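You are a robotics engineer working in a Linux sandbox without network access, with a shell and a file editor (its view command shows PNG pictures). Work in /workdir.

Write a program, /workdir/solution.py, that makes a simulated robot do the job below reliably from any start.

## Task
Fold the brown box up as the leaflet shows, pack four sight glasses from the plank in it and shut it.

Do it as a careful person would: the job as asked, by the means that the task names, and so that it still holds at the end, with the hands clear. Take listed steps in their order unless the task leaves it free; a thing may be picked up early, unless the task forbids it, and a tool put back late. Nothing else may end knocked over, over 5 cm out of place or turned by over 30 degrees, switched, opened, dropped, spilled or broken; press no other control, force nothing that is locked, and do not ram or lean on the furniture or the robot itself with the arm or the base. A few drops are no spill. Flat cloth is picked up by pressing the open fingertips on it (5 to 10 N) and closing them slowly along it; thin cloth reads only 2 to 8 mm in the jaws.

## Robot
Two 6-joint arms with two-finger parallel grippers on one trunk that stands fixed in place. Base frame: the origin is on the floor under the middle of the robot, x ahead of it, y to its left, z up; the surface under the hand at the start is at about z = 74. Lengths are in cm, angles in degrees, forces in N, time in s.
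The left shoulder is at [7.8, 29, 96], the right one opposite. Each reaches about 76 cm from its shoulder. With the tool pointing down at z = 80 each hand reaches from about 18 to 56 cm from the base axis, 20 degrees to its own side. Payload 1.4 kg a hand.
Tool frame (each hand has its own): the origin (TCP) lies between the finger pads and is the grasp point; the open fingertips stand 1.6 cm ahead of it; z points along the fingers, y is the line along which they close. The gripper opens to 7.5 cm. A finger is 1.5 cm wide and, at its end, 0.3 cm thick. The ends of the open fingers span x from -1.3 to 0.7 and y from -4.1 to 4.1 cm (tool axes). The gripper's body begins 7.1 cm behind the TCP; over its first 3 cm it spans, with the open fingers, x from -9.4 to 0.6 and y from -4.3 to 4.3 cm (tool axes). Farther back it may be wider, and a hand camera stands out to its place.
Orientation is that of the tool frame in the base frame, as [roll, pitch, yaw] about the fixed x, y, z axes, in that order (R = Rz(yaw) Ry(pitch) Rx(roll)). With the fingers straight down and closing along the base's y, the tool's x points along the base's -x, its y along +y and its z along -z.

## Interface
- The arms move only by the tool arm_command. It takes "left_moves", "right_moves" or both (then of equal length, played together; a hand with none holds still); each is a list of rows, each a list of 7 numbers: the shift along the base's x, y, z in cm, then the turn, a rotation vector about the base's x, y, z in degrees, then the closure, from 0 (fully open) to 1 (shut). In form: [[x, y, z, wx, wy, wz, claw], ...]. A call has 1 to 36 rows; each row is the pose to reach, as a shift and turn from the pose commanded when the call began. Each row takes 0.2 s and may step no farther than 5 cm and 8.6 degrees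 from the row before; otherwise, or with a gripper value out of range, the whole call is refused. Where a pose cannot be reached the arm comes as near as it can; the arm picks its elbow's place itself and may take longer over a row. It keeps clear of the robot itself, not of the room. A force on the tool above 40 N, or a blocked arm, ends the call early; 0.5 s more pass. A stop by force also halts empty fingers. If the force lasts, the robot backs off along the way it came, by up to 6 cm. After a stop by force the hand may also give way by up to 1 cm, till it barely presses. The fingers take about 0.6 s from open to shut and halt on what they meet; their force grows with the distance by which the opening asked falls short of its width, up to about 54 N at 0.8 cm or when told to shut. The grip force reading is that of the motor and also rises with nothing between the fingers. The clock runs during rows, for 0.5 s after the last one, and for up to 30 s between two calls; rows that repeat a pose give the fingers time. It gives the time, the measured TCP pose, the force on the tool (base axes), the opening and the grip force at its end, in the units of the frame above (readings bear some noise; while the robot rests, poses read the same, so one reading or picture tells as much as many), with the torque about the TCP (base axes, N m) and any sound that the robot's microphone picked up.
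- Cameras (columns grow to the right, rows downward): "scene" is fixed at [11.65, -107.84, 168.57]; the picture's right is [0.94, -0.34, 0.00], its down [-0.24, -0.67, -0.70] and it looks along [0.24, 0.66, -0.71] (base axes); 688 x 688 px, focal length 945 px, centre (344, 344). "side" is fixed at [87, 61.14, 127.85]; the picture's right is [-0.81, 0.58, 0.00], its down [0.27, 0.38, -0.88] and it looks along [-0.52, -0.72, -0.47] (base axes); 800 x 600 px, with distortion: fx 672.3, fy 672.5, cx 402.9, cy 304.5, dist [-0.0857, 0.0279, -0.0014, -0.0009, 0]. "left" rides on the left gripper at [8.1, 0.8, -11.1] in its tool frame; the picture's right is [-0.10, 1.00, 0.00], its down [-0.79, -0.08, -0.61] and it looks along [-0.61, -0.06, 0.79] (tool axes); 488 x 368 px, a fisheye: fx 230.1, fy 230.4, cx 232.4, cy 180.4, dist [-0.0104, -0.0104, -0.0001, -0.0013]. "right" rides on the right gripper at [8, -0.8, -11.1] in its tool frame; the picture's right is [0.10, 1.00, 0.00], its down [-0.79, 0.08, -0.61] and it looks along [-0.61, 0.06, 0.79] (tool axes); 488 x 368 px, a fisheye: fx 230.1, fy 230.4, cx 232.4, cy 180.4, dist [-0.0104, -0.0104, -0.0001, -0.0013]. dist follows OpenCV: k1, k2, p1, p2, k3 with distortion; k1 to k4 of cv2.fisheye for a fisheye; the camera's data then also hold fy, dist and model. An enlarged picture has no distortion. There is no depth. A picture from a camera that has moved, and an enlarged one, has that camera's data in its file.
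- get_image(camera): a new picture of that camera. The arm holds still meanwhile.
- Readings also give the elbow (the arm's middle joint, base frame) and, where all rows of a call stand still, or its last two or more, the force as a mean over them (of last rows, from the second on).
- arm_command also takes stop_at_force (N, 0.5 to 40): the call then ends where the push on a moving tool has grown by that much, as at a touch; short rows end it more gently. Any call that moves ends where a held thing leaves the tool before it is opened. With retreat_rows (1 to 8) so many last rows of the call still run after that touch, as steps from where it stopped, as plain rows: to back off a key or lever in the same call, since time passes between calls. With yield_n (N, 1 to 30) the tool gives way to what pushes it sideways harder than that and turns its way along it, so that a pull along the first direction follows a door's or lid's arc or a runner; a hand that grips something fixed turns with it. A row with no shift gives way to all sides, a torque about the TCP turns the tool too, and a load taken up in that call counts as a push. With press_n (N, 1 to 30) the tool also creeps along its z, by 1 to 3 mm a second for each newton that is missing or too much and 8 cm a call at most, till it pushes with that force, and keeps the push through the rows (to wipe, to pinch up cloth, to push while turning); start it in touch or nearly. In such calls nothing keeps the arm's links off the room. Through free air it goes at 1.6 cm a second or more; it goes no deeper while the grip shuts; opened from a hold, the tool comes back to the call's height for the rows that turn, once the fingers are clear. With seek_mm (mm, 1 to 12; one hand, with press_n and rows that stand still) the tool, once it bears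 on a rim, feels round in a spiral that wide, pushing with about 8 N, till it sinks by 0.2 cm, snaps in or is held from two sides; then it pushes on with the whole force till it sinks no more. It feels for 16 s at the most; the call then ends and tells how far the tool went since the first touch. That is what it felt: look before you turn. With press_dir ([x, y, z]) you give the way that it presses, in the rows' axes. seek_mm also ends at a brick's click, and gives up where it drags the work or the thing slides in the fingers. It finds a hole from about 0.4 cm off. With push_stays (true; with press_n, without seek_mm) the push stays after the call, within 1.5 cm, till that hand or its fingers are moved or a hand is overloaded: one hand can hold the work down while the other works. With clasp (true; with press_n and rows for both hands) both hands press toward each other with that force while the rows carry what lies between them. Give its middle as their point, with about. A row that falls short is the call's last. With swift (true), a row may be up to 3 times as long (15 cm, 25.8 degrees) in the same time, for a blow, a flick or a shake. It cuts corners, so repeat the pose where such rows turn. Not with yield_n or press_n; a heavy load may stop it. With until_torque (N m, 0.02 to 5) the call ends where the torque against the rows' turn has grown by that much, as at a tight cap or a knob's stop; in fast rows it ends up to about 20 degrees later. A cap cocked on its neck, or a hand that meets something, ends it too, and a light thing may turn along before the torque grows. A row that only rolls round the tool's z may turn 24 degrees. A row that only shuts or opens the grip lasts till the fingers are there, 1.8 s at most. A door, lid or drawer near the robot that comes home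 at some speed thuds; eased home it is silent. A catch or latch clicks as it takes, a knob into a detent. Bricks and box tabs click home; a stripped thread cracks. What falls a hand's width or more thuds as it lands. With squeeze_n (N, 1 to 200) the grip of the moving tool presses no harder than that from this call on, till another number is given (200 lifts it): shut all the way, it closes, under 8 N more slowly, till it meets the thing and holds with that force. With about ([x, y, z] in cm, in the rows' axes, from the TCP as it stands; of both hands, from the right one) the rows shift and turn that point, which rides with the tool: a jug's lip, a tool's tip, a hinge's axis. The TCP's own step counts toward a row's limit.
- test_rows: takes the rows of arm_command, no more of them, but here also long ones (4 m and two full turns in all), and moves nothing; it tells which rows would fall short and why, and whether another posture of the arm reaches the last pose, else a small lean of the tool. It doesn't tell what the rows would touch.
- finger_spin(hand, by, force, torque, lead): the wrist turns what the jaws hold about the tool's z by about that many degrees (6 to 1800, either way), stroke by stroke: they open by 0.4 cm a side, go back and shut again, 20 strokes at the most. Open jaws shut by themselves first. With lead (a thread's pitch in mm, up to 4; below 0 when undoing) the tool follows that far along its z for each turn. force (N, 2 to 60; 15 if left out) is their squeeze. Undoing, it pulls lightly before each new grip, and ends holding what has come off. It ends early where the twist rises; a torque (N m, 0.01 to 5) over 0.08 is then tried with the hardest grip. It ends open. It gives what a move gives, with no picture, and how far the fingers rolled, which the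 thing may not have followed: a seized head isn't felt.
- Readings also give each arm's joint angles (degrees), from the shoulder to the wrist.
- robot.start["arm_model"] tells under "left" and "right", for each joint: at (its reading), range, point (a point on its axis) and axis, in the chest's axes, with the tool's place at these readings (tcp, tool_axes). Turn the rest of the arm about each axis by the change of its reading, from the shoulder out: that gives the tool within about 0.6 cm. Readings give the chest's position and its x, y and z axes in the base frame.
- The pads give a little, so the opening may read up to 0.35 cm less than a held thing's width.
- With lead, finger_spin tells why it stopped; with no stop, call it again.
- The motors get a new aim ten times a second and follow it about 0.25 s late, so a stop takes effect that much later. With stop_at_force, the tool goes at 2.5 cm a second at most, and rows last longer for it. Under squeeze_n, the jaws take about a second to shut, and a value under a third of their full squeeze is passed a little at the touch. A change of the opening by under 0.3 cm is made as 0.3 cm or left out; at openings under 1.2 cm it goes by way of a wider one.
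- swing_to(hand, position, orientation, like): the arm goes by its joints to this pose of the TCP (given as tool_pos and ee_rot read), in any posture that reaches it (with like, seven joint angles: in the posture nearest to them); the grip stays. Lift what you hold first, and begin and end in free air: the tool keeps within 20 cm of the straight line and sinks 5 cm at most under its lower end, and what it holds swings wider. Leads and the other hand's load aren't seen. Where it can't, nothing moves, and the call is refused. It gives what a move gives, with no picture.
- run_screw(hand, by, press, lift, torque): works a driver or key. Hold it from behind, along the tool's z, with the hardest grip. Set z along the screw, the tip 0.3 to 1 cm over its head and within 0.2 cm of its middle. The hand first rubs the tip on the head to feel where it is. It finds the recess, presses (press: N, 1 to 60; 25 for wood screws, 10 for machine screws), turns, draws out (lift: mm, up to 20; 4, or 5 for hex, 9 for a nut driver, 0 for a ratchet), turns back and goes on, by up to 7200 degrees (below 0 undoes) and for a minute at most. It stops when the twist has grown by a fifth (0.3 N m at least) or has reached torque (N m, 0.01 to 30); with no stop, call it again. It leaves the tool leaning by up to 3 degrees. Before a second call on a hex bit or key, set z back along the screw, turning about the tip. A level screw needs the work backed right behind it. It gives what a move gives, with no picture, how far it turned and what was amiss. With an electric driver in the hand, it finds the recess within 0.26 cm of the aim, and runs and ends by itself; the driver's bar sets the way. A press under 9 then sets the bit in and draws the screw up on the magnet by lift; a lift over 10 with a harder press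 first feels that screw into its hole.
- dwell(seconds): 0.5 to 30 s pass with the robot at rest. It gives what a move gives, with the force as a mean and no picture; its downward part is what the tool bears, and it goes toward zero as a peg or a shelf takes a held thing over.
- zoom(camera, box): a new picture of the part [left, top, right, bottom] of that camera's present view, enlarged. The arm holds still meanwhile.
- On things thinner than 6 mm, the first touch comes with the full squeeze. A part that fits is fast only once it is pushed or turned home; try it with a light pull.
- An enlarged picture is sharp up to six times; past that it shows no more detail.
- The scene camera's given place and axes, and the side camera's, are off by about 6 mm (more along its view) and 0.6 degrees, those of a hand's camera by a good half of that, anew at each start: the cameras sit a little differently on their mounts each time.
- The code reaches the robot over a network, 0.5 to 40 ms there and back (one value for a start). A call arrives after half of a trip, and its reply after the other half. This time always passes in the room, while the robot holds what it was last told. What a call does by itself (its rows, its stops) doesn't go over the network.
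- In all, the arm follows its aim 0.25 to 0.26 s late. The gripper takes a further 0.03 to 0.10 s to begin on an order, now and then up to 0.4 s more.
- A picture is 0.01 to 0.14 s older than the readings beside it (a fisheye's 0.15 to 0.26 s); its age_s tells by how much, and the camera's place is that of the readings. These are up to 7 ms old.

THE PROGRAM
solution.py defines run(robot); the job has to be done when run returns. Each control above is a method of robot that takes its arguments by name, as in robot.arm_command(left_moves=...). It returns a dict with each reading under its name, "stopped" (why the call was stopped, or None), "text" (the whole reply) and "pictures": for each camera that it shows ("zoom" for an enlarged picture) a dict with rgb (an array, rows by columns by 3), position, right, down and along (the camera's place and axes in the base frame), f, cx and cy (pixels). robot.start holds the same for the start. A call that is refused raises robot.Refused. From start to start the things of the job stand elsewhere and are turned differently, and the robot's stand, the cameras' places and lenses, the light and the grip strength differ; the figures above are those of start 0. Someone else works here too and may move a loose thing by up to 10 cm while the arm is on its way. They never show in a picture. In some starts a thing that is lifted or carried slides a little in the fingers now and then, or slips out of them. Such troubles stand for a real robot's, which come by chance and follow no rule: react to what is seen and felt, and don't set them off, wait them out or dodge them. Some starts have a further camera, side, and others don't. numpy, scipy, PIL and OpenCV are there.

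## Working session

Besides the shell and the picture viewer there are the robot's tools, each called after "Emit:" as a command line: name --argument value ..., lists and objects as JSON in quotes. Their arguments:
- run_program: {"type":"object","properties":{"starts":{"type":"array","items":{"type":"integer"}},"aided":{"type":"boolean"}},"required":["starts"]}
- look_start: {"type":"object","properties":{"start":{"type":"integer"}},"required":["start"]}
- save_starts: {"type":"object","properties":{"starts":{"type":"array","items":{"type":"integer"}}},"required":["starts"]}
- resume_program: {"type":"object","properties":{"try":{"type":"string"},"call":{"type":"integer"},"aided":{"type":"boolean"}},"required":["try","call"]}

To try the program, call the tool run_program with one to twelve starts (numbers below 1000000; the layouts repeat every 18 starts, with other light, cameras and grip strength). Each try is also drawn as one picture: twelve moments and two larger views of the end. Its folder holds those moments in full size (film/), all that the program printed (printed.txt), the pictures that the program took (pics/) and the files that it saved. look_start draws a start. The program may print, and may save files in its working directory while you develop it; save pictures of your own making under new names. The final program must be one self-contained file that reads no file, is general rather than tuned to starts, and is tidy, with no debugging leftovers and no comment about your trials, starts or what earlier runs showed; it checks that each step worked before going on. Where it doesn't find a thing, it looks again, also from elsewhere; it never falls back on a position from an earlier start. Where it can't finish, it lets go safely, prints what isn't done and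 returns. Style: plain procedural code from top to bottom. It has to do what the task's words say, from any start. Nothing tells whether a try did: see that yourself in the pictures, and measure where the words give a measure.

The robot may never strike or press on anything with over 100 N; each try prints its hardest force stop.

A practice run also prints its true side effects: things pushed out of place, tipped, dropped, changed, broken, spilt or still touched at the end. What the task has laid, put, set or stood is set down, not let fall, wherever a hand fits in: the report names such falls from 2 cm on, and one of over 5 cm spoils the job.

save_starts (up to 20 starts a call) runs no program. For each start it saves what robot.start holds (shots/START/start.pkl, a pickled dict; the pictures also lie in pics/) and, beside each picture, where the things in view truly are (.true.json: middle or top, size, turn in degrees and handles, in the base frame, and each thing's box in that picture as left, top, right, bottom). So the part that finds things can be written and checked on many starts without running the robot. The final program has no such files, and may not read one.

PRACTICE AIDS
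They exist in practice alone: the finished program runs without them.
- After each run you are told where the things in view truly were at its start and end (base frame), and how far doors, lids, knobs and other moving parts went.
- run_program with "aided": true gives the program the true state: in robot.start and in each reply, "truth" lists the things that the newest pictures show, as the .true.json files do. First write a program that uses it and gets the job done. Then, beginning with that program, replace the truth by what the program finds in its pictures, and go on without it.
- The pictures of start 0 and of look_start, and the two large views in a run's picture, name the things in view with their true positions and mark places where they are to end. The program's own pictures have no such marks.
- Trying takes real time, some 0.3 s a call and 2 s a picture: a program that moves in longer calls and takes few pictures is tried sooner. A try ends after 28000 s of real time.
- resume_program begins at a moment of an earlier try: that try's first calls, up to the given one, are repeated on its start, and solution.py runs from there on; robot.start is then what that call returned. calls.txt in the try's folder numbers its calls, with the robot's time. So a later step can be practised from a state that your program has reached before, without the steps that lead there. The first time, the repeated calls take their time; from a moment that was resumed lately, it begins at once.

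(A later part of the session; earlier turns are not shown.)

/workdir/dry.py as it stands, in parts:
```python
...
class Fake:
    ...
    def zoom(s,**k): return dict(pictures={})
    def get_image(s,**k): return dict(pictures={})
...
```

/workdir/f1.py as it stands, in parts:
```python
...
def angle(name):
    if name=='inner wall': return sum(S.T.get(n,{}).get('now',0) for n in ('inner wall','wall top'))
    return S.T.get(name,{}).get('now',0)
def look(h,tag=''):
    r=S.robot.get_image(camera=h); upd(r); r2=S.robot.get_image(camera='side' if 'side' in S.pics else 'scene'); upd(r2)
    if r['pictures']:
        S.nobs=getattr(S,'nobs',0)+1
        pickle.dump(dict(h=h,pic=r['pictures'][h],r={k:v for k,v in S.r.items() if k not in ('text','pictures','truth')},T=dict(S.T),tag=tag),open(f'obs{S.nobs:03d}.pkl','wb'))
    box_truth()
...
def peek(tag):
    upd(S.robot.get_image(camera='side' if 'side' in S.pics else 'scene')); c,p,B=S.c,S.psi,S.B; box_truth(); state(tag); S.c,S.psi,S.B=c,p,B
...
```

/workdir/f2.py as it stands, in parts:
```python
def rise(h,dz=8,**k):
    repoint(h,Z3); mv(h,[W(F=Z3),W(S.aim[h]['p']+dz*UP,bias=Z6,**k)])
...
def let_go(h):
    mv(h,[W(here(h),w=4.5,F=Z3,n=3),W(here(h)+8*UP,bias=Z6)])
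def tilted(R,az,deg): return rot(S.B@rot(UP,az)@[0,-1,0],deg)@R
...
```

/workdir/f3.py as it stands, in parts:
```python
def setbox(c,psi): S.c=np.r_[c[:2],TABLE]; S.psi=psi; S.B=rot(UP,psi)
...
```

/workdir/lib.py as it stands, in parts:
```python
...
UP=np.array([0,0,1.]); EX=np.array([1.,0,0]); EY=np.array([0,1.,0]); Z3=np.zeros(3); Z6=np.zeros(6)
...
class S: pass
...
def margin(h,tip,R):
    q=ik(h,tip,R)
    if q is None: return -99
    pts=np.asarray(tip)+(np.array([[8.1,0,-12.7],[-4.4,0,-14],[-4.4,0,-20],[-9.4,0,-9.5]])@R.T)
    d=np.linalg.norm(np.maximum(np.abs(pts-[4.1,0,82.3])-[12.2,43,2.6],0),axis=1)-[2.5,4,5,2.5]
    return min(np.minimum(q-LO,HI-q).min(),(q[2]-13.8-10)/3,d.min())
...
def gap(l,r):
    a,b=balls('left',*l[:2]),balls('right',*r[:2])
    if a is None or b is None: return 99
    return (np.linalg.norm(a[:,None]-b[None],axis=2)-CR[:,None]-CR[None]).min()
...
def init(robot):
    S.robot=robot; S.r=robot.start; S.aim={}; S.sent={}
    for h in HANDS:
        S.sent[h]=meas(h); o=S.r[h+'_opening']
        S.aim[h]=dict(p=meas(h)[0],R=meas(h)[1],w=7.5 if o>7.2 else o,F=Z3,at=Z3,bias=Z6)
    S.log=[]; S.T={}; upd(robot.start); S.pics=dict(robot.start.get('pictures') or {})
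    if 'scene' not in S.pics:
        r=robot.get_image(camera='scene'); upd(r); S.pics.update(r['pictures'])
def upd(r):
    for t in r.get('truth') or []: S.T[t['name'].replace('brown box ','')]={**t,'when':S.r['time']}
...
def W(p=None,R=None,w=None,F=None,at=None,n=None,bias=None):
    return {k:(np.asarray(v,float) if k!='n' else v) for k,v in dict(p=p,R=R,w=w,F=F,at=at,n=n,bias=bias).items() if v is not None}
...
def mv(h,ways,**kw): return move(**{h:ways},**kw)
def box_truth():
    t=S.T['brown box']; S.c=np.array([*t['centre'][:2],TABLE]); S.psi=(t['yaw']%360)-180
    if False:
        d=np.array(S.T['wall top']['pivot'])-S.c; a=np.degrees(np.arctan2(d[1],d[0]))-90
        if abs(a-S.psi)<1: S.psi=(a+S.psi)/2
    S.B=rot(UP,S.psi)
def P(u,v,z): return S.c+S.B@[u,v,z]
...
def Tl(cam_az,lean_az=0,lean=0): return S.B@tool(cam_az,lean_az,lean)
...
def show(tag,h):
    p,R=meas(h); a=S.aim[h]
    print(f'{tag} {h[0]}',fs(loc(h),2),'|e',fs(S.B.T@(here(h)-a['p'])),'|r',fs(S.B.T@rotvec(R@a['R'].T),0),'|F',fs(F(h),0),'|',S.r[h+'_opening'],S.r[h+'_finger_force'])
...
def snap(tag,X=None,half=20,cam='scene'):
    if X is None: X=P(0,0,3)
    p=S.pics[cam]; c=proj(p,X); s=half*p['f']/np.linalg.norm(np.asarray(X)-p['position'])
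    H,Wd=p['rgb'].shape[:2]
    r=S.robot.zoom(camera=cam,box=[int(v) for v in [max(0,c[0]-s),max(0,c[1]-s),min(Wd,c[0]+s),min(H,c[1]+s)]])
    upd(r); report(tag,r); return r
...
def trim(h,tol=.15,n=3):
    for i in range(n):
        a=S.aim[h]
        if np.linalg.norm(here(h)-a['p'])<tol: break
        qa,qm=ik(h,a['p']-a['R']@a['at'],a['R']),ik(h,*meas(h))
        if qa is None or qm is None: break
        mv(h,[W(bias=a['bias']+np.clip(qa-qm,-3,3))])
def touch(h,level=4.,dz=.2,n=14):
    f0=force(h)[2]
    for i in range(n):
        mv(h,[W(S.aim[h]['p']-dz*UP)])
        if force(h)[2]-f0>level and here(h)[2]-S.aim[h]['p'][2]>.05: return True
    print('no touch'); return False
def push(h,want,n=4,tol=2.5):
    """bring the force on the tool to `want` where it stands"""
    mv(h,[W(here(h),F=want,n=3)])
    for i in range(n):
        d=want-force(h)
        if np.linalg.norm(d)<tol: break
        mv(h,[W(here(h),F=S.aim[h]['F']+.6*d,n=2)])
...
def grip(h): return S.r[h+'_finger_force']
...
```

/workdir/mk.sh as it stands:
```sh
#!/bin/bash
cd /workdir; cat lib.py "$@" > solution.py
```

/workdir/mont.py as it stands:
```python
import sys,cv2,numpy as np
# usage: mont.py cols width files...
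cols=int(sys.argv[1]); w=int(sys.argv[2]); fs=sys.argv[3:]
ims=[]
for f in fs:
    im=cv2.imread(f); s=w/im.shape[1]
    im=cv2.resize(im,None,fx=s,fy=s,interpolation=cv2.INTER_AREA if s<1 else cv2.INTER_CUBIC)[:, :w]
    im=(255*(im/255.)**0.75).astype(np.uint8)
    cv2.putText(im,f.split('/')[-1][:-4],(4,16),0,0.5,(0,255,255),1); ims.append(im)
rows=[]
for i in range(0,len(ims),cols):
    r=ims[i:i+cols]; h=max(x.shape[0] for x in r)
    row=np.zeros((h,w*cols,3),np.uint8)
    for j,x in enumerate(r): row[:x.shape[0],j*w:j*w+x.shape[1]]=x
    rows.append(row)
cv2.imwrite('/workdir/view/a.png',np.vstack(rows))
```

Emit:
resume_program --try "056_start15" --call 549 --aided true

```text
start 15: the program crashed; ended at 596 s after 47 calls; force stops 0; side effects: sg box front is still touched; sg box inner is still touched; picture: runs/058_start15/film.png
truly, at the start (base frame, cm): brown box middle [43.7, -16.9, 74.1], turned -174.0 degrees; sight glass middle [48.5, 8.7, 75.8], turned 80.0 degrees; brown box inside top [43.7, -17.1, 74.3], turned -174.0 degrees; sight glass middle [32.5, 8.7, 75.8], turned 0.0 degrees; sight glass middle [56.5, 8.7, 75.8], turned 120.0 degrees; sight glass middle [40.5, 8.7, 75.8], turned 40.0 degrees; plank middle [44.5, 8.7, 74.4], turned -90.0 degrees; brown box right side middle [33.4, -18.0, 74.1], turned to 0.0 degrees (shut 90.0, open 0.0); brown box right front ear middle [32.3, -7.0, 74.1], turned to -0.0 degrees (shut 90.0, open 0.0); brown box inner wall middle [42.1, -1.3, 74.1], turned to 0.0 degrees (shut 90.0, open 0.0); brown box wall top middle [42.3, -3.7, 74.1], turned to -0.0 degrees (shut 90.0, open 0.0); brown box front wall middle [42.6, -6.2, 74.1], turned to -0.0 degrees (shut 90.0,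 open 0.0); brown box right back ear middle [34.5, -28.7, 74.1], turned to 0.0 degrees (shut 90.0, open 0.0); brown box back wall middle [44.8, -27.7, 74.1], turned to -0.0 degrees (shut 90.0, open 0.0); brown box left front ear middle [52.8, -4.9, 74.1], turned to -0.0 degrees (shut 90.0, open 0.0); duster middle [64.8, 21.9, 76.0], its own corners [[53.0, 22.4, 74.1], [65.1, 27.8, 74.1], [76.0, 13.9, 76.5], [72.8, 23.3, 75.8]], 21% lying open
truly, at the end (base frame, cm): brown box middle [38.7, -11.8, 74.1], turned 168.0 degrees; sight glass middle [48.5, 8.7, 75.8], turned 80.0 degrees; brown box inside top [38.7, -12.0, 74.3], turned 168.0 degrees; sight glass middle [32.5, 8.7, 75.8], turned 0.0 degrees; sight glass middle [56.5, 8.7, 75.8], turned 120.0 degrees; sight glass middle [40.5, 8.7, 75.8], turned 40.0 degrees; brown box inner wall middle [40.3, -4.0, 76.5], turned to 109.2 degrees (shut 90.0, open 0.0); brown box front wall middle [40.4, -3.3, 76.3], turned to 90.3 degrees (shut 90.0, open 0.0); brown box wall top middle [40.4, -3.7, 78.6], turned to 71.0 degrees (shut 90.0, open 0.0); brown box right front ear middle [35.0, -2.5, 76.4], turned to 89.8 degrees (shut 90.0, open 0.0); brown box left front ear middle [45.8, -4.8, 76.4], turned to 89.8 degrees (shut 90.0, open 0.0); brown box right side middle [30.6, -10.1, 76.3], turned to 88.2 degrees (shut 90.0, open 0.0); brown box left side middle [46.7, -13.5, 76.3], turned to 88.2 degrees (shut 90.0, open 0.0); plank middle [44.5, 8.7, 74.4], turned -90.0 degrees; brown box right back ear middle [31.3, -19.0, 76.4], turned to 85.5 degrees (shut 90.0, open 0.0); brown box left back ear middle [42.6, -21.5, 76.4], turned to 80.3 degrees (shut 90.0, open 0.0)
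truly, parts that move: brown box right side turns from 90 (shut) to 0 (open) degrees: 0 at the start, 0 to 88.2 on the way, 88.2 at the end; brown box right front ear turns from 90 (shut) to 0 (open) degrees: -0 at the start, -0 to 89.8 on the way, 89.8 at the end; brown box inner wall turns from 90 (shut) to 0 (open) degrees: 0 at the start, 0 to 109.6 on the way, 109.2 at the end; brown box wall top turns from 90 (shut) to 0 (open) degrees: -0 at the start, -0 to 71.1 on the way, 71 at the end; brown box front wall turns from 90 (shut) to 0 (open) degrees: -0 at the start, -0 to 90.3 on the way, 90.3 at the end; brown box right back ear turns from 90 (shut) to 0 (open) degrees: 0 at the start, 0 to 85.5 on the way, 85.5 at the end; brown box back wall turns from 90 (shut) to 0 (open) degrees: -0 at the start, -0 to 7.2 on the way, 7.2 at the end; brown box left front ear turns from 90 (shut) to 0 (open) degrees: -0 at the start, -0 to 89.8 on the way, 89.8 at the end
== raised t543 box 40.4 -9.5 -34 NbE86 tilt 17
[-0.31 -0.46  0.84]
wing r 9.94 -18.75 17.36 |e 0.1 0.1 0.1 |r 0 -0 -0 |F -0 0 1 | 0.23 27.3
== rolled t558 box 40.2 -9.7 -35 FLw116 L36 tilt 18
 r 6.20 -16.88 18.51 |e -0.3 0.4 0.2 |r 0 2 -2 |F 3 2 -0 | 0.23 28.1
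== let t562 box 40.4 -9.8 -35 FLw58 L37 tilt 18
== raised t562 box 40.4 -9.8 -35 FLw58 L37 tilt 18
[-0.3  -0.42  0.86]
wing r -9.98 -18.25 17.71 |e 0.0 -0.1 -0.0 |r -0 -0 -1 |F 1 -2 -0 | 0.23 27.6
== rolled t582 box 40.5 -9.7 -35 L32 NLw120 tilt 18
 r -6.99 -16.99 18.82 |e -0.3 -0.4 0.1 |r 0 0 2 |F -2 -0 -2 | 0.24 28.0
== let t586 box 40.4 -9.6 -35 NLw60 tilt 18
== wings t594 box 38.6 -11.8 -12 NbE86 FbE80 bW7
UNREACH right 2 3 -0.1
UNREACH right 0 1 -1.3
   note {'right hand out of reach, approached as far as the arm can': 'row 1 (row 1: joint 4 at its end (1 is at the shoulder); short by 0.5 cm and 1.0'}
Traceback (most recent call last):
  File "solution.py", line 376, in run
    mv('right',[W(S.aim['right']['p']+4*UP)]); tip_tray(-20); go('right',P(0,-24,28),Tl(200,90,15)); carry(h,(39,-11),-10); look('right'); state('wings'); tuck(); look('right'); state('tuck')
                                                                                                                                                           ~~~~^^
  File "solution.py", line 361, in tuck
    a=pose(o,d,n,0,6); go(h,a['p'],a['R'],4.); trim(h); mv(h,[pose(o,d,n,0)],step=1.5); trim(h); mv(h,[W(w=0,n=4),W(n=2)],squeeze_n=25); show('tuck',h)
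                                               ~~~~^^^
  File "solution.py", line 181, in trim
    mv(h,[W(bias=a['bias']+np.clip(qa-qm,-3,3))])
    ~~^^^^^^^^^^^^^^^^^^^^^^^^^^^^^^^^^^^^^^^^^^^
  File "solution.py", line 137, in mv
    def mv(h,ways,**kw): return move(**{h:ways},**kw)
                                ~~~~^^^^^^^^^^^^^^^^^
  File "solution.py", line 127, in move
    if any('reach' in k for k in extra): raise RuntimeError('reach')
                                         ^^^^^^^^^^^^^^^^^^^^^^^^^^^
RuntimeError: reach
```

```bash
cd /workdir
cat > e1.py <<'E'
def zoomat(cam,X,half):
    p=S.robot.get_image(camera=cam)['pictures'][cam]; S.pics[cam]=p; snap(cam,X,half,cam)
def run(robot):
    init(robot); upd(robot.get_image(camera='side')); box_truth(); h='left'
    for n in ('front wall','wall top','inner wall'): print(S.T[n])
    let_go('right'); mv('right',[W(P(0,-4,9),Tl(270,90,30),7.5)]); mv('left',[W(P(0,16,14))])
    zoomat('side',P(0,8,1.5),7); zoomat('side',P(4.5,8,.5),3)
    mv('right',[W(P(0,2,4),Tl(270,90,30),7.5)]); look('right'); robot.zoom(camera='right',box=[130,130,340,290])
E
./mk.sh f1.py f2.py f3.py e1.py
```

```text
(no output)
```

Emit:
resume_program --try "054_start15" --call 487 --aided true

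```text
start 15: the program ran to its end; ended at 489 s after 13 calls; force stops 0; side effects: none; picture: runs/059_start15/film.png
truly, at the start (base frame, cm): brown box middle [43.7, -16.9, 74.1], turned -174.0 degrees; sight glass middle [48.5, 8.7, 75.8], turned 80.0 degrees; brown box inside top [43.7, -17.1, 74.3], turned -174.0 degrees; sight glass middle [32.5, 8.7, 75.8], turned 0.0 degrees; sight glass middle [56.5, 8.7, 75.8], turned 120.0 degrees; sight glass middle [40.5, 8.7, 75.8], turned 40.0 degrees; plank middle [44.5, 8.7, 74.4], turned -90.0 degrees; brown box right side middle [33.4, -18.0, 74.1], turned to 0.0 degrees (shut 90.0, open 0.0); brown box right front ear middle [32.3, -7.0, 74.1], turned to -0.0 degrees (shut 90.0, open 0.0); brown box inner wall middle [42.1, -1.3, 74.1], turned to 0.0 degrees (shut 90.0, open 0.0); brown box wall top middle [42.3, -3.7, 74.1], turned to -0.0 degrees (shut 90.0, open 0.0); brown box front wall middle [42.6, -6.2, 74.1], turned to -0.0 degrees (shut 90.0, open 0.0); brown box right back ear middle [34.5, -28.7, 74.1], turned to 0.0 degrees (shut 90.0, open 0.0); brown box back wall middle [44.8, -27.7, 74.1], turned to -0.0 degrees (shut 90.0, open 0.0); brown box left front ear middle [52.8, -4.9, 74.1], turned to -0.0 degrees (shut 90.0, open 0.0); duster middle [64.8, 21.9, 76.0], its own corners [[53.0, 22.4, 74.1], [65.1, 27.8, 74.1], [76.0, 13.9, 76.5], [72.8, 23.3, 75.8]], 21% lying open
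truly, at the end (base frame, cm): brown box middle [37.2, -18.1, 74.2], turned -179.0 degrees; sight glass middle [48.5, 8.7, 75.8], turned 80.0 degrees; brown box inside top [37.2, -18.3, 74.3], turned -179.0 degrees; sight glass middle [32.5, 8.7, 75.8], turned 0.0 degrees; sight glass middle [56.5, 8.7, 75.8], turned 120.0 degrees; sight glass middle [40.5, 8.7, 75.8], turned 40.0 degrees; brown box wall top middle [37.1, -9.8, 78.6], turned to 70.0 degrees (shut 90.0, open 0.0); brown box inner wall middle [37.1, -10.1, 76.6], turned to 108.1 degrees (shut 90.0, open 0.0); brown box front wall middle [37.1, -9.4, 76.3], turned to 89.7 degrees (shut 90.0, open 0.0); brown box right side middle [29.0, -18.3, 76.3], turned to 88.2 degrees (shut 90.0, open 0.0); brown box left side middle [45.4, -18.0, 76.3], turned to 88.2 degrees (shut 90.0, open 0.0); brown box right front ear middle [31.6, -9.9, 76.4], turned to 89.6 degrees (shut 90.0, open 0.0); brown box left front ear middle [42.6, -9.7, 76.4], turned to 89.6 degrees (shut 90.0, open 0.0); brown box right back ear middle [31.6, -26.7, 76.4], turned to 85.7 degrees (shut 90.0, open 0.0); brown box left back ear middle [43.2, -26.7, 76.4], turned to 80.2 degrees (shut 90.0, open 0.0); brown box back wall middle [37.4, -28.9, 74.2], turned to -0.2 degrees (shut 90.0, open 0.0)
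truly, parts that move: brown box right side turns from 90 (shut) to 0 (open) degrees: 0 at the start, 0 to 88.2 on the way, 88.2 at the end; brown box right front ear turns from 90 (shut) to 0 (open) degrees: -0 at the start, -0 to 89.6 on the way, 89.6 at the end; brown box inner wall turns from 90 (shut) to 0 (open) degrees: 0 at the start, 0 to 108.1 on the way, 108.1 at the end; brown box wall top turns from 90 (shut) to 0 (open) degrees: -0 at the start, -0 to 70 on the way, 70 at the end; brown box front wall turns from 90 (shut) to 0 (open) degrees: -0 at the start, -0 to 89.7 on the way, 89.7 at the end; brown box right back ear turns from 90 (shut) to 0 (open) degrees: 0 at the start, 0 to 85.7 on the way, 85.7 at the end; brown box back wall turns from 90 (shut) to 0 (open) degrees: -0 at the start, -0.2 to -0 on the way, -0.2 at the end; brown box left front ear turns from 90 (shut) to 0 (open) degrees: -0 at the start, -0 to 89.6 on the way, 89.6 at the end
{'name': 'brown box front wall', 'centre': [37.1, -9.4, 76.3], 'moves': 'turns', 'axis': [1.0, 0.02, 0.0], 'pivot': [37.1, -9.4, 74.1], 'now': 89.7, 'shut_open': [90.0, 0.0], 'when': 483.0}
{'name': 'brown box wall top', 'centre': [37.1, -9.8, 78.6], 'moves': 'turns', 'axis': [1.0, 0.02, 0.0], 'pivot': [37.1, -9.4, 78.4], 'now': 70.0, 'shut_open': [90.0, 0.0], 'when': 483.0}
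{'name': 'brown box inner wall', 'centre': [37.1, -10.1, 76.6], 'handles': [[37.1, -10.2, 75.3]], 'moves': 'turns', 'axis': [1.0, 0.02, 0.0], 'pivot': [37.1, -10.1, 78.7], 'now': 108.1, 'shut_open': [90.0, 0.0], 'when': 483.0}
UNREACH gap 5 6 0.7
UNREACH gap 0 3 0.3
== side box 37.2 -18.1 1; NbE 86; FbE 80; NS 88; FS 88; WT 70; IW 108; fW 90; NfE 90; FfE 90
== side box 37.2 -18.1 1; NbE 86; FbE 80; NS 88; FS 88; WT 70; IW 108; fW 90; NfE 90; FfE 90
```

```bash
cd /workdir && python3 mont.py 3 560 $(ls runs/059_start15/pics/*zoom*.png); ls runs/059_start15/pics | grep png | tr '\n' ' '
```

```text
540_side.png 541_scene.png 542_side.png 546_side.png 547_zoom.png 548_side.png 549_zoom.png 551_right.png 552_side.png 553_zoom.png 
```

View /workdir/view/a.png

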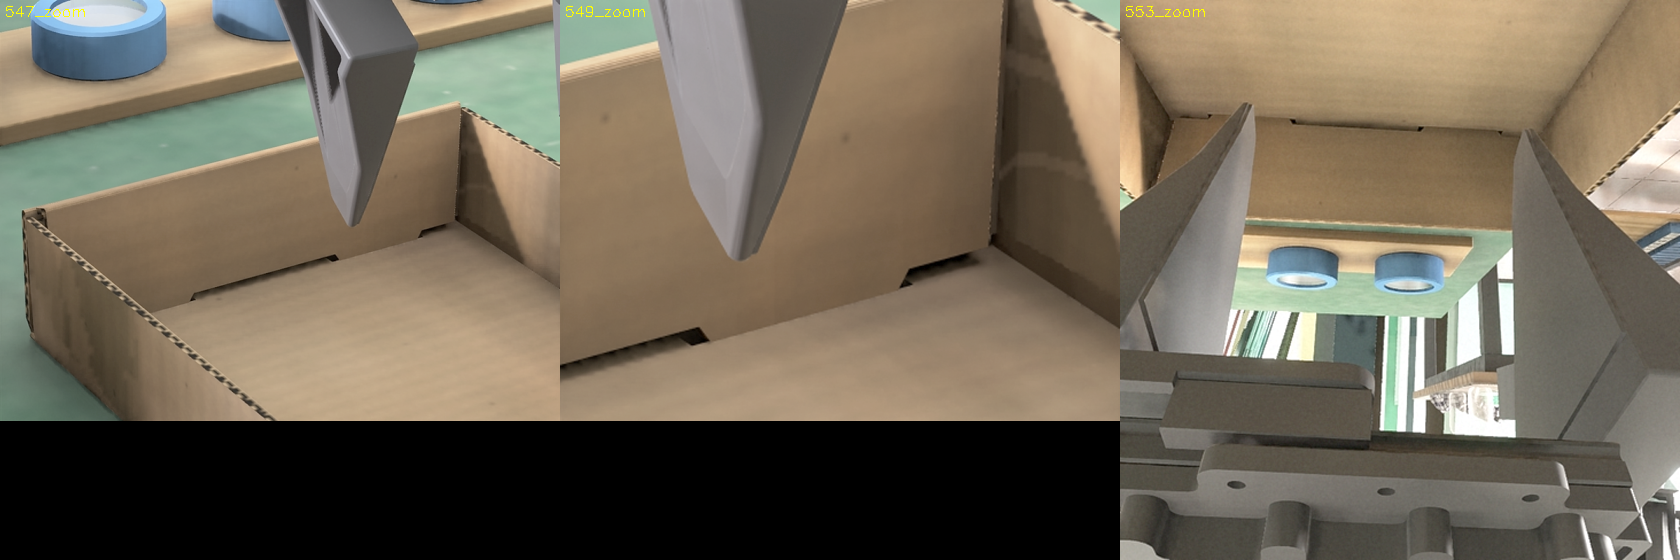

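```bash
cd /workdir && cat > e1.py <<'E'
def run(robot):
    init(robot); upd(robot.get_image(camera='side')); box_truth(); h='left'
    S.quiet=('left back ear','right back ear','left front ear','right front ear')
    let_go('right'); mv('right',[W(P(4,-14,14),Tl(225,90,25),0)])
    R=tilted(Tl(90,90,6),0,25)
    for v in (7.7,):
        mv(h,[W(P(0,v,7),R,0)]); trim(h); mv(h,[W(P(0,v,5.4))]); touch(h); peek('touch'); show('',h)
        for f in (10,18,26): push(h,f*UP,2); peek(f); show('',h)
        rise(h,3); peek('off')
E
./mk.sh f1.py f2.py f3.py e1.py
```

```text
(no output)
```

Emit:
resume_program --try "054_start15" --call 487 --aided true

```text
start 15: the program ran to its end; ended at 506 s after 28 calls; force stops 0; side effects: none; picture: runs/060_start15/film.png
truly, at the start (base frame, cm): brown box middle [43.7, -16.9, 74.1], turned -174.0 degrees; sight glass middle [48.5, 8.7, 75.8], turned 80.0 degrees; brown box inside top [43.7, -17.1, 74.3], turned -174.0 degrees; sight glass middle [32.5, 8.7, 75.8], turned 0.0 degrees; sight glass middle [56.5, 8.7, 75.8], turned 120.0 degrees; sight glass middle [40.5, 8.7, 75.8], turned 40.0 degrees; plank middle [44.5, 8.7, 74.4], turned -90.0 degrees; brown box right side middle [33.4, -18.0, 74.1], turned to 0.0 degrees (shut 90.0, open 0.0); brown box right front ear middle [32.3, -7.0, 74.1], turned to -0.0 degrees (shut 90.0, open 0.0); brown box inner wall middle [42.1, -1.3, 74.1], turned to 0.0 degrees (shut 90.0, open 0.0); brown box wall top middle [42.3, -3.7, 74.1], turned to -0.0 degrees (shut 90.0, open 0.0); brown box front wall middle [42.6, -6.2, 74.1], turned to -0.0 degrees (shut 90.0, open 0.0); brown box right back ear middle [34.5, -28.7, 74.1], turned to 0.0 degrees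 (shut 90.0, open 0.0); brown box back wall middle [44.8, -27.7, 74.1], turned to -0.0 degrees (shut 90.0, open 0.0); brown box left front ear middle [52.8, -4.9, 74.1], turned to -0.0 degrees (shut 90.0, open 0.0); duster middle [64.8, 21.9, 76.0], its own corners [[53.0, 22.4, 74.1], [65.1, 27.8, 74.1], [76.0, 13.9, 76.5], [72.8, 23.3, 75.8]], 21% lying open
truly, at the end (base frame, cm): brown box middle [37.2, -18.1, 74.2], turned -179.0 degrees; sight glass middle [48.5, 8.7, 75.8], turned 80.0 degrees; brown box inside top [37.2, -18.3, 74.3], turned -179.0 degrees; sight glass middle [32.5, 8.7, 75.8], turned 0.0 degrees; sight glass middle [56.5, 8.7, 75.8], turned 120.0 degrees; sight glass middle [40.5, 8.7, 75.8], turned 40.0 degrees; brown box wall top middle [37.1, -9.7, 78.6], turned to 70.4 degrees (shut 90.0, open 0.0); brown box inner wall middle [37.1, -10.2, 76.6], turned to 106.8 degrees (shut 90.0, open 0.0); brown box front wall middle [37.1, -9.4, 76.3], turned to 89.6 degrees (shut 90.0, open 0.0); brown box right front ear middle [31.6, -9.9, 76.4], turned to 89.5 degrees (shut 90.0, open 0.0); brown box right side middle [29.0, -18.2, 76.3], turned to 88.1 degrees (shut 90.0, open 0.0); brown box left side middle [45.5, -17.9, 76.3], turned to 88.1 degrees (shut 90.0, open 0.0); brown box left back ear middle [43.2, -26.7, 76.4], turned to 80.2 degrees (shut 90.0, open 0.0); brown box back wall middle [37.4, -28.9, 74.2], turned to -0.1 degrees (shut 90.0, open 0.0); brown box lid middle [37.6, -39.2, 74.1], turned to 0.1 degrees (shut 90.0, open 0.0); brown box right back ear middle [31.6, -26.7, 76.4], turned to 85.7 degrees (shut 90.0, open 0.0)
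truly, parts that move: brown box right side turns from 90 (shut) to 0 (open) degrees: 0 at the start, 0 to 88.2 on the way, 88.1 at the end; brown box right front ear turns from 90 (shut) to 0 (open) degrees: -0 at the start, -0 to 89.6 on the way, 89.5 at the end; brown box inner wall turns from 90 (shut) to 0 (open) degrees: 0 at the start, 0 to 108.1 on the way, 106.8 at the end; brown box wall top turns from 90 (shut) to 0 (open) degrees: -0 at the start, -0 to 70.8 on the way, 70.4 at the end; brown box front wall turns from 90 (shut) to 0 (open) degrees: -0 at the start, -0 to 89.7 on the way, 89.6 at the end; brown box right back ear turns from 90 (shut) to 0 (open) degrees: 0 at the start, 0 to 85.7 on the way, 85.7 at the end; brown box back wall turns from 90 (shut) to 0 (open) degrees: -0 at the start, -0.6 to -0 on the way, -0.1 at the end; brown box left front ear turns from 90 (shut) to 0 (open) degrees: -0 at the start, -0 to -0 on the way, -0 at the end
UNREACH gap 5 6 0.7
== touch t496 box 37.2 -18.1 1 FS88 WT70 IW108 fW90 NS88
 l -0.05 7.98 4.86 |e -0.0 0.3 0.5 |r 1 -0 -0 |F -2 -1 7 | 0.0 40.7
== 10 t500 box 37.2 -18.1 1 FS88 WT70 IW108 fW90 NS88
 l -0.21 7.94 4.70 |e -0.1 0.1 -0.1 |r 0 -0 -0 |F 1 -5 12 | 0.0 41.1
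== 18 t503 box 37.2 -18.1 1 FS88 WT71 IW107 fW90 NS88
 l -0.21 7.96 4.53 |e -0.0 -0.1 0.0 |r -0 -0 0 |F -2 1 19 | 0.0 40.3
== 26 t505 box 37.2 -18.1 1 FS88 WT71 IW106 fW90 NS88
 l -0.32 8.11 4.29 |e -0.1 0.1 -0.1 |r 1 -0 -0 |F -1 1 26 | 0.0 40.5
== off t506 box 37.2 -18.1 1 FS88 WT70 IW107 fW90 NS88
```

```bash
cd /workdir && cat > e1.py <<'E'
def fine(tag):
    upd(S.robot.get_image(camera='side')); a=[angle(n) for n in ('front wall','wall top','inner wall','left side','right side')]; print(tag,a,round(sum(a[:3]),1),S.T['inner wall']['centre'],S.T['brown box']['tilt'])
def run(robot):
    init(robot); upd(robot.get_image(camera='side')); box_truth(); h='left'
    let_go('right'); mv('right',[W(P(6,-8,12),Tl(270,90,10),0)])
    mv(h,[W(P(-4.5,8.3,8),Tl(180,0,35),4.)]); trim(h); mv(h,[W(P(-4.5,8.3,1.6))]); trim(h); mv(h,[W(w=0,n=4),W(n=6)],squeeze_n=6); show('hold',h); fine('pinch')
    h='right'; R=tilted(Tl(270,270,3),180,10)
    mv(h,[W(P(5.5,7.9,7),R,0)]); trim(h); mv(h,[W(P(5.5,7.9,5.4))]); touch(h); fine('touch')
    for f in (10,20): push(h,f*UP,2); fine(f); show('',h)
    for q in (15,40): mv('left',[W(w=1.6,n=3)]); fine('open'); mv('left',[W(w=0,n=6)],squeeze_n=q); fine(f'sq {q} {grip("left")}')
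    rise(h,3); fine('off'); let_go('left'); fine('free')
E
./mk.sh f1.py f2.py f3.py e1.py
```

```text
(no output)
```

Emit:
resume_program --try "054_start15" --call 487 --aided true

```text
start 15: the program crashed; ended at 490 s after 9 calls; force stops 0; side effects: none; picture: runs/061_start15/film.png
truly, at the start (base frame, cm): brown box middle [43.7, -16.9, 74.1], turned -174.0 degrees; sight glass middle [48.5, 8.7, 75.8], turned 80.0 degrees; brown box inside top [43.7, -17.1, 74.3], turned -174.0 degrees; sight glass middle [32.5, 8.7, 75.8], turned 0.0 degrees; sight glass middle [56.5, 8.7, 75.8], turned 120.0 degrees; sight glass middle [40.5, 8.7, 75.8], turned 40.0 degrees; plank middle [44.5, 8.7, 74.4], turned -90.0 degrees; brown box right side middle [33.4, -18.0, 74.1], turned to 0.0 degrees (shut 90.0, open 0.0); brown box right front ear middle [32.3, -7.0, 74.1], turned to -0.0 degrees (shut 90.0, open 0.0); brown box inner wall middle [42.1, -1.3, 74.1], turned to 0.0 degrees (shut 90.0, open 0.0); brown box wall top middle [42.3, -3.7, 74.1], turned to -0.0 degrees (shut 90.0, open 0.0); brown box front wall middle [42.6, -6.2, 74.1], turned to -0.0 degrees (shut 90.0, open 0.0); brown box right back ear middle [34.5, -28.7, 74.1], turned to 0.0 degrees (shut 90.0, open 0.0); brown box back wall middle [44.8, -27.7, 74.1], turned to -0.0 degrees (shut 90.0, open 0.0); brown box left front ear middle [52.8, -4.9, 74.1], turned to -0.0 degrees (shut 90.0, open 0.0); duster middle [64.8, 21.9, 76.0], its own corners [[53.0, 22.4, 74.1], [65.1, 27.8, 74.1], [76.0, 13.9, 76.5], [72.8, 23.3, 75.8]], 21% lying open
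truly, at the end (base frame, cm): brown box middle [37.2, -18.1, 74.2], turned -179.0 degrees; sight glass middle [48.5, 8.7, 75.8], turned 80.0 degrees; brown box inside top [37.2, -18.3, 74.3], turned -179.0 degrees; sight glass middle [32.5, 8.7, 75.8], turned 0.0 degrees; sight glass middle [56.5, 8.7, 75.8], turned 120.0 degrees; sight glass middle [40.5, 8.7, 75.8], turned 40.0 degrees; brown box right front ear middle [31.6, -9.9, 76.4], turned to 89.6 degrees (shut 90.0, open 0.0); brown box wall top middle [37.1, -9.8, 78.6], turned to 70.0 degrees (shut 90.0, open 0.0); brown box inner wall middle [37.1, -10.1, 76.6], turned to 108.1 degrees (shut 90.0, open 0.0); brown box front wall middle [37.1, -9.4, 76.3], turned to 89.7 degrees (shut 90.0, open 0.0); brown box right side middle [29.0, -18.3, 76.3], turned to 88.2 degrees (shut 90.0, open 0.0); brown box left back ear middle [43.2, -26.7, 76.4], turned to 80.2 degrees (shut 90.0, open 0.0); brown box left side middle [45.4, -18.0, 76.3], turned to 88.2 degrees (shut 90.0, open 0.0); brown box back wall middle [37.4, -28.9, 74.2], turned to -0.2 degrees (shut 90.0, open 0.0); brown box right back ear middle [31.6, -26.7, 76.4], turned to 85.7 degrees (shut 90.0, open 0.0); brown box left lid wing middle [47.0, -39.3, 74.2], turned to 1.4 degrees (shut 90.0, open 0.0)
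truly, parts that move: brown box right side turns from 90 (shut) to 0 (open) degrees: 0 at the start, 0 to 88.2 on the way, 88.2 at the end; brown box right front ear turns from 90 (shut) to 0 (open) degrees: -0 at the start, -0 to 89.6 on the way, 89.6 at the end; brown box inner wall turns from 90 (shut) to 0 (open) degrees: 0 at the start, 0 to 108.1 on the way, 108.1 at the end; brown box wall top turns from 90 (shut) to 0 (open) degrees: -0 at the start, -0 to 70 on the way, 70 at the end; brown box front wall turns from 90 (shut) to 0 (open) degrees: -0 at the start, -0 to 89.7 on the way, 89.7 at the end; brown box right back ear turns from 90 (shut) to 0 (open) degrees: 0 at the start, 0 to 85.7 on the way, 85.7 at the end; brown box back wall turns from 90 (shut) to 0 (open) degrees: -0 at the start, -0.2 to -0 on the way, -0.2 at the end; brown box left front ear turns from 90 (shut) to 0 (open) degrees: -0 at the start, -0 to -0 on the way, -0 at the end
UNREACH gap 5 6 0.7
UNREACH gap 0 3 0.5
   note {'left hand out of reach, approached as far as the arm can': "row 1 (row 1: the arm would meet the robot's body; short by 1.5 cm and 0.0 degre"}
Traceback (most recent call last):
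  File "solution.py", line 376, in run
    mv(h,[W(P(-4.5,8.3,8),Tl(180,0,35),4.)]); trim(h); mv(h,[W(P(-4.5,8.3,1.6))]); trim(h); mv(h,[W(w=0,n=4),W(n=6)],squeeze_n=6); show('hold',h); fine('pinch')
                                                       ~~^^^^^^^^^^^^^^^^^^^^^^^^
  File "solution.py", line 137, in mv
    def mv(h,ways,**kw): return move(**{h:ways},**kw)
                                ~~~~^^^^^^^^^^^^^^^^^
  File "solution.py", line 127, in move
    if any('reach' in k for k in extra): raise RuntimeError('reach')
                                         ^^^^^^^^^^^^^^^^^^^^^^^^^^^
RuntimeError: reach
```

```bash
cd /workdir && sed -i "s/P(6,-8,12),Tl(270,90,10)/P(8,-10,12),Tl(270,90,20)/; s/P(-4.5,8.3,8),Tl(180,0,35)/P(-5,8.3,8),Tl(180,0,24)/; s/P(-4.5,8.3,1.6)/P(-5,8.3,1.6)/; s/P(5.5,7.9/P(6.5,7.9/g; s/Tl(270,270,3),180,10/Tl(270,90,2),180,10/" e1.py; ./mk.sh f1.py f2.py f3.py e1.py; cat > t.py <<'E'
for f in ('lib','f1','f2','f3'): exec(open(f+'.py').read())
setbox((37.2,-18.1),1)
l=(P(-5,8.3,1.6),Tl(180,0,24)); r=(P(6.5,7.9,4.7),tilted(Tl(270,90,2),180,10))
print(gap(l,r),margin('left',*l),margin('right',*r),gap(l,(r[0]+2.3*UP,r[1])),gap((l[0]+6.4*UP,l[1]),(P(8,-10,12),Tl(270,90,20))))
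E
python3 t.py
```

```text
2.968183481227953 0.6925467288474483 13.283667112257888 4.270006935523538 7.905236571594672
```

```bash
cd /workdir && sed -i "s/P(-5,8.3/P(-4.3,8.3/g; s/Tl(180,0,24)/Tl(180,0,21)/" e1.py; ./mk.sh f1.py f2.py f3.py e1.py
```

```text
(no output)
```

Emit:
resume_program --try "054_start15" --call 487 --aided true

```text
start 15: the program crashed; ended at 518 s after 42 calls; force stops 0; side effects: none; picture: runs/062_start15/film.png
truly, at the start (base frame, cm): brown box middle [43.7, -16.9, 74.1], turned -174.0 degrees; sight glass middle [48.5, 8.7, 75.8], turned 80.0 degrees; brown box inside top [43.7, -17.1, 74.3], turned -174.0 degrees; sight glass middle [32.5, 8.7, 75.8], turned 0.0 degrees; sight glass middle [56.5, 8.7, 75.8], turned 120.0 degrees; sight glass middle [40.5, 8.7, 75.8], turned 40.0 degrees; plank middle [44.5, 8.7, 74.4], turned -90.0 degrees; brown box right side middle [33.4, -18.0, 74.1], turned to 0.0 degrees (shut 90.0, open 0.0); brown box right front ear middle [32.3, -7.0, 74.1], turned to -0.0 degrees (shut 90.0, open 0.0); brown box inner wall middle [42.1, -1.3, 74.1], turned to 0.0 degrees (shut 90.0, open 0.0); brown box wall top middle [42.3, -3.7, 74.1], turned to -0.0 degrees (shut 90.0, open 0.0); brown box front wall middle [42.6, -6.2, 74.1], turned to -0.0 degrees (shut 90.0, open 0.0); brown box right back ear middle [34.5, -28.7, 74.1], turned to 0.0 degrees (shut 90.0, open 0.0); brown box back wall middle [44.8, -27.7, 74.1], turned to -0.0 degrees (shut 90.0, open 0.0); brown box left front ear middle [52.8, -4.9, 74.1], turned to -0.0 degrees (shut 90.0, open 0.0); duster middle [64.8, 21.9, 76.0], its own corners [[53.0, 22.4, 74.1], [65.1, 27.8, 74.1], [76.0, 13.9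, 76.5], [72.8, 23.3, 75.8]], 21% lying open
truly, at the end (base frame, cm): brown box middle [37.1, -17.8, 74.1], turned -180.0 degrees; sight glass middle [48.5, 8.7, 75.8], turned 80.0 degrees; brown box inside top [37.1, -17.9, 74.3], turned -180.0 degrees; sight glass middle [32.5, 8.7, 75.8], turned 0.0 degrees; sight glass middle [56.5, 8.7, 75.8], turned 120.0 degrees; sight glass middle [40.5, 8.7, 75.8], turned 40.0 degrees; brown box right front ear middle [31.6, -9.4, 76.4], turned to 89.5 degrees (shut 90.0, open 0.0); brown box wall top middle [37.1, -9.4, 78.5], turned to 82.5 degrees (shut 90.0, open 0.0); brown box left front ear middle [42.6, -9.4, 76.4], turned to 89.5 degrees (shut 90.0, open 0.0); brown box inner wall middle [37.1, -9.8, 76.4], turned to 96.5 degrees (shut 90.0, open 0.0); brown box front wall middle [37.1, -9.1, 76.3], turned to 89.4 degrees (shut 90.0, open 0.0); brown box left side middle [45.3, -17.7, 76.3], turned to 88.9 degrees (shut 90.0, open 0.0); brown box right side middle [29.0, -17.8, 76.3], turned to 88.9 degrees (shut 90.0, open 0.0); brown box left back ear middle [43.0, -26.5, 76.3], turned to 80.2 degrees (shut 90.0, open 0.0); brown box right back ear middle [31.4, -26.3, 76.3], turned to 85.7 degrees (shut 90.0, open 0.0); plank middle [44.5, 8.7, 74.4], turned -90.0 degrees
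truly, parts that move: brown box right side turns from 90 (shut) to 0 (open) degrees: 0 at the start, 0 to 88.9 on the way, 88.9 at the end; brown box right front ear turns from 90 (shut) to 0 (open) degrees: -0 at the start, -0 to 90.5 on the way, 89.5 at the end; brown box inner wall turns from 90 (shut) to 0 (open) degrees: 0 at the start, 0 to 109.2 on the way, 96.5 at the end; brown box wall top turns from 90 (shut) to 0 (open) degrees: -0 at the start, -0 to 84.1 on the way, 82.5 at the end; brown box front wall turns from 90 (shut) to 0 (open) degrees: -0 at the start, -0 to 90.6 on the way, 89.4 at the end; brown box right back ear turns from 90 (shut) to 0 (open) degrees: 0 at the start, 0 to 85.7 on the way, 85.7 at the end; brown box back wall turns from 90 (shut) to 0 (open) degrees: -0 at the start, -0.2 to -0 on the way, 0 at the end; brown box left front ear turns from 90 (shut) to 0 (open) degrees: -0 at the start, -0 to 89.5 on the way, 89.5 at the end
UNREACH gap 5 6 0.7
hold l -4.28 8.37 1.68 |e 0.0 0.1 0.1 |r 0 0 0 |F -0 -0 2 | 1.06 5.6
pinch [90.3, 68.9, 177.8, 88.1, 88.1] 337.0 [37.1, -9.8, 76.6] 0
touch [90.3, 69.0, 178.2, 88.1, 88.1] 337.5 [37.1, -9.8, 76.6] 0
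10 [90.3, 69.0, 178.2, 88.1, 88.1] 337.5 [37.1, -9.8, 76.6] 0
 r 6.27 7.83 4.40 |e -0.0 0.1 -0.1 |r -0 -0 -0 |F 1 0 12 | 0.0 40.7
20 [90.2, 69.1, 178.2, 88.1, 88.1] 337.5 [37.1, -9.8, 76.6] 0
 r 6.25 7.88 4.30 |e -0.0 0.0 -0.1 |r -0 -0 -0 |F 1 1 18 | 0.0 40.9
open [89.8, 69.7, 178.3, 88.1, 88.1] 337.8 [37.1, -9.8, 76.6] 0
sq 15 16.9 [90.6, 73.6, 180.3, 88.4, 88.3] 344.5 [37.1, -9.7, 76.5] 0
   SOUND heard: click, click
   note {'heard': 'click, click'}
open [90.3, 83.0, 179.0, 88.8, 88.8] 352.3 [37.1, -9.8, 76.4] 0
sq 40 37.0 [90.6, 84.1, 180.7, 88.8, 88.8] 355.4 [37.1, -9.8, 76.4] 0
off [90.5, 84.0, 180.6, 88.8, 88.8] 355.1 [37.1, -9.8, 76.4] 0
UNREACH gap 5 6 -0.2
   note {'left hand out of reach, approached as far as the arm can': 'row 6 (row 6: the arm would meet the other arm; short by 2.8 cm and 0.0 degrees)'}
Traceback (most recent call last):
  File "solution.py", line 381, in run
    rise(h,3); fine('off'); let_go('left'); fine('free')
                            ~~~~~~^^^^^^^^
  File "solution.py", line 290, in let_go
    mv(h,[W(here(h),w=4.5,F=Z3,n=3),W(here(h)+8*UP,bias=Z6)])
    ~~^^^^^^^^^^^^^^^^^^^^^^^^^^^^^^^^^^^^^^^^^^^^^^^^^^^^^^^
  File "solution.py", line 137, in mv
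    def mv(h,ways,**kw): return move(**{h:ways},**kw)
                                ~~~~^^^^^^^^^^^^^^^^^
  File "solution.py", line 127, in move
    if any('reach' in k for k in extra): raise RuntimeError('reach')
                                         ^^^^^^^^^^^^^^^^^^^^^^^^^^^
RuntimeError: reach
```

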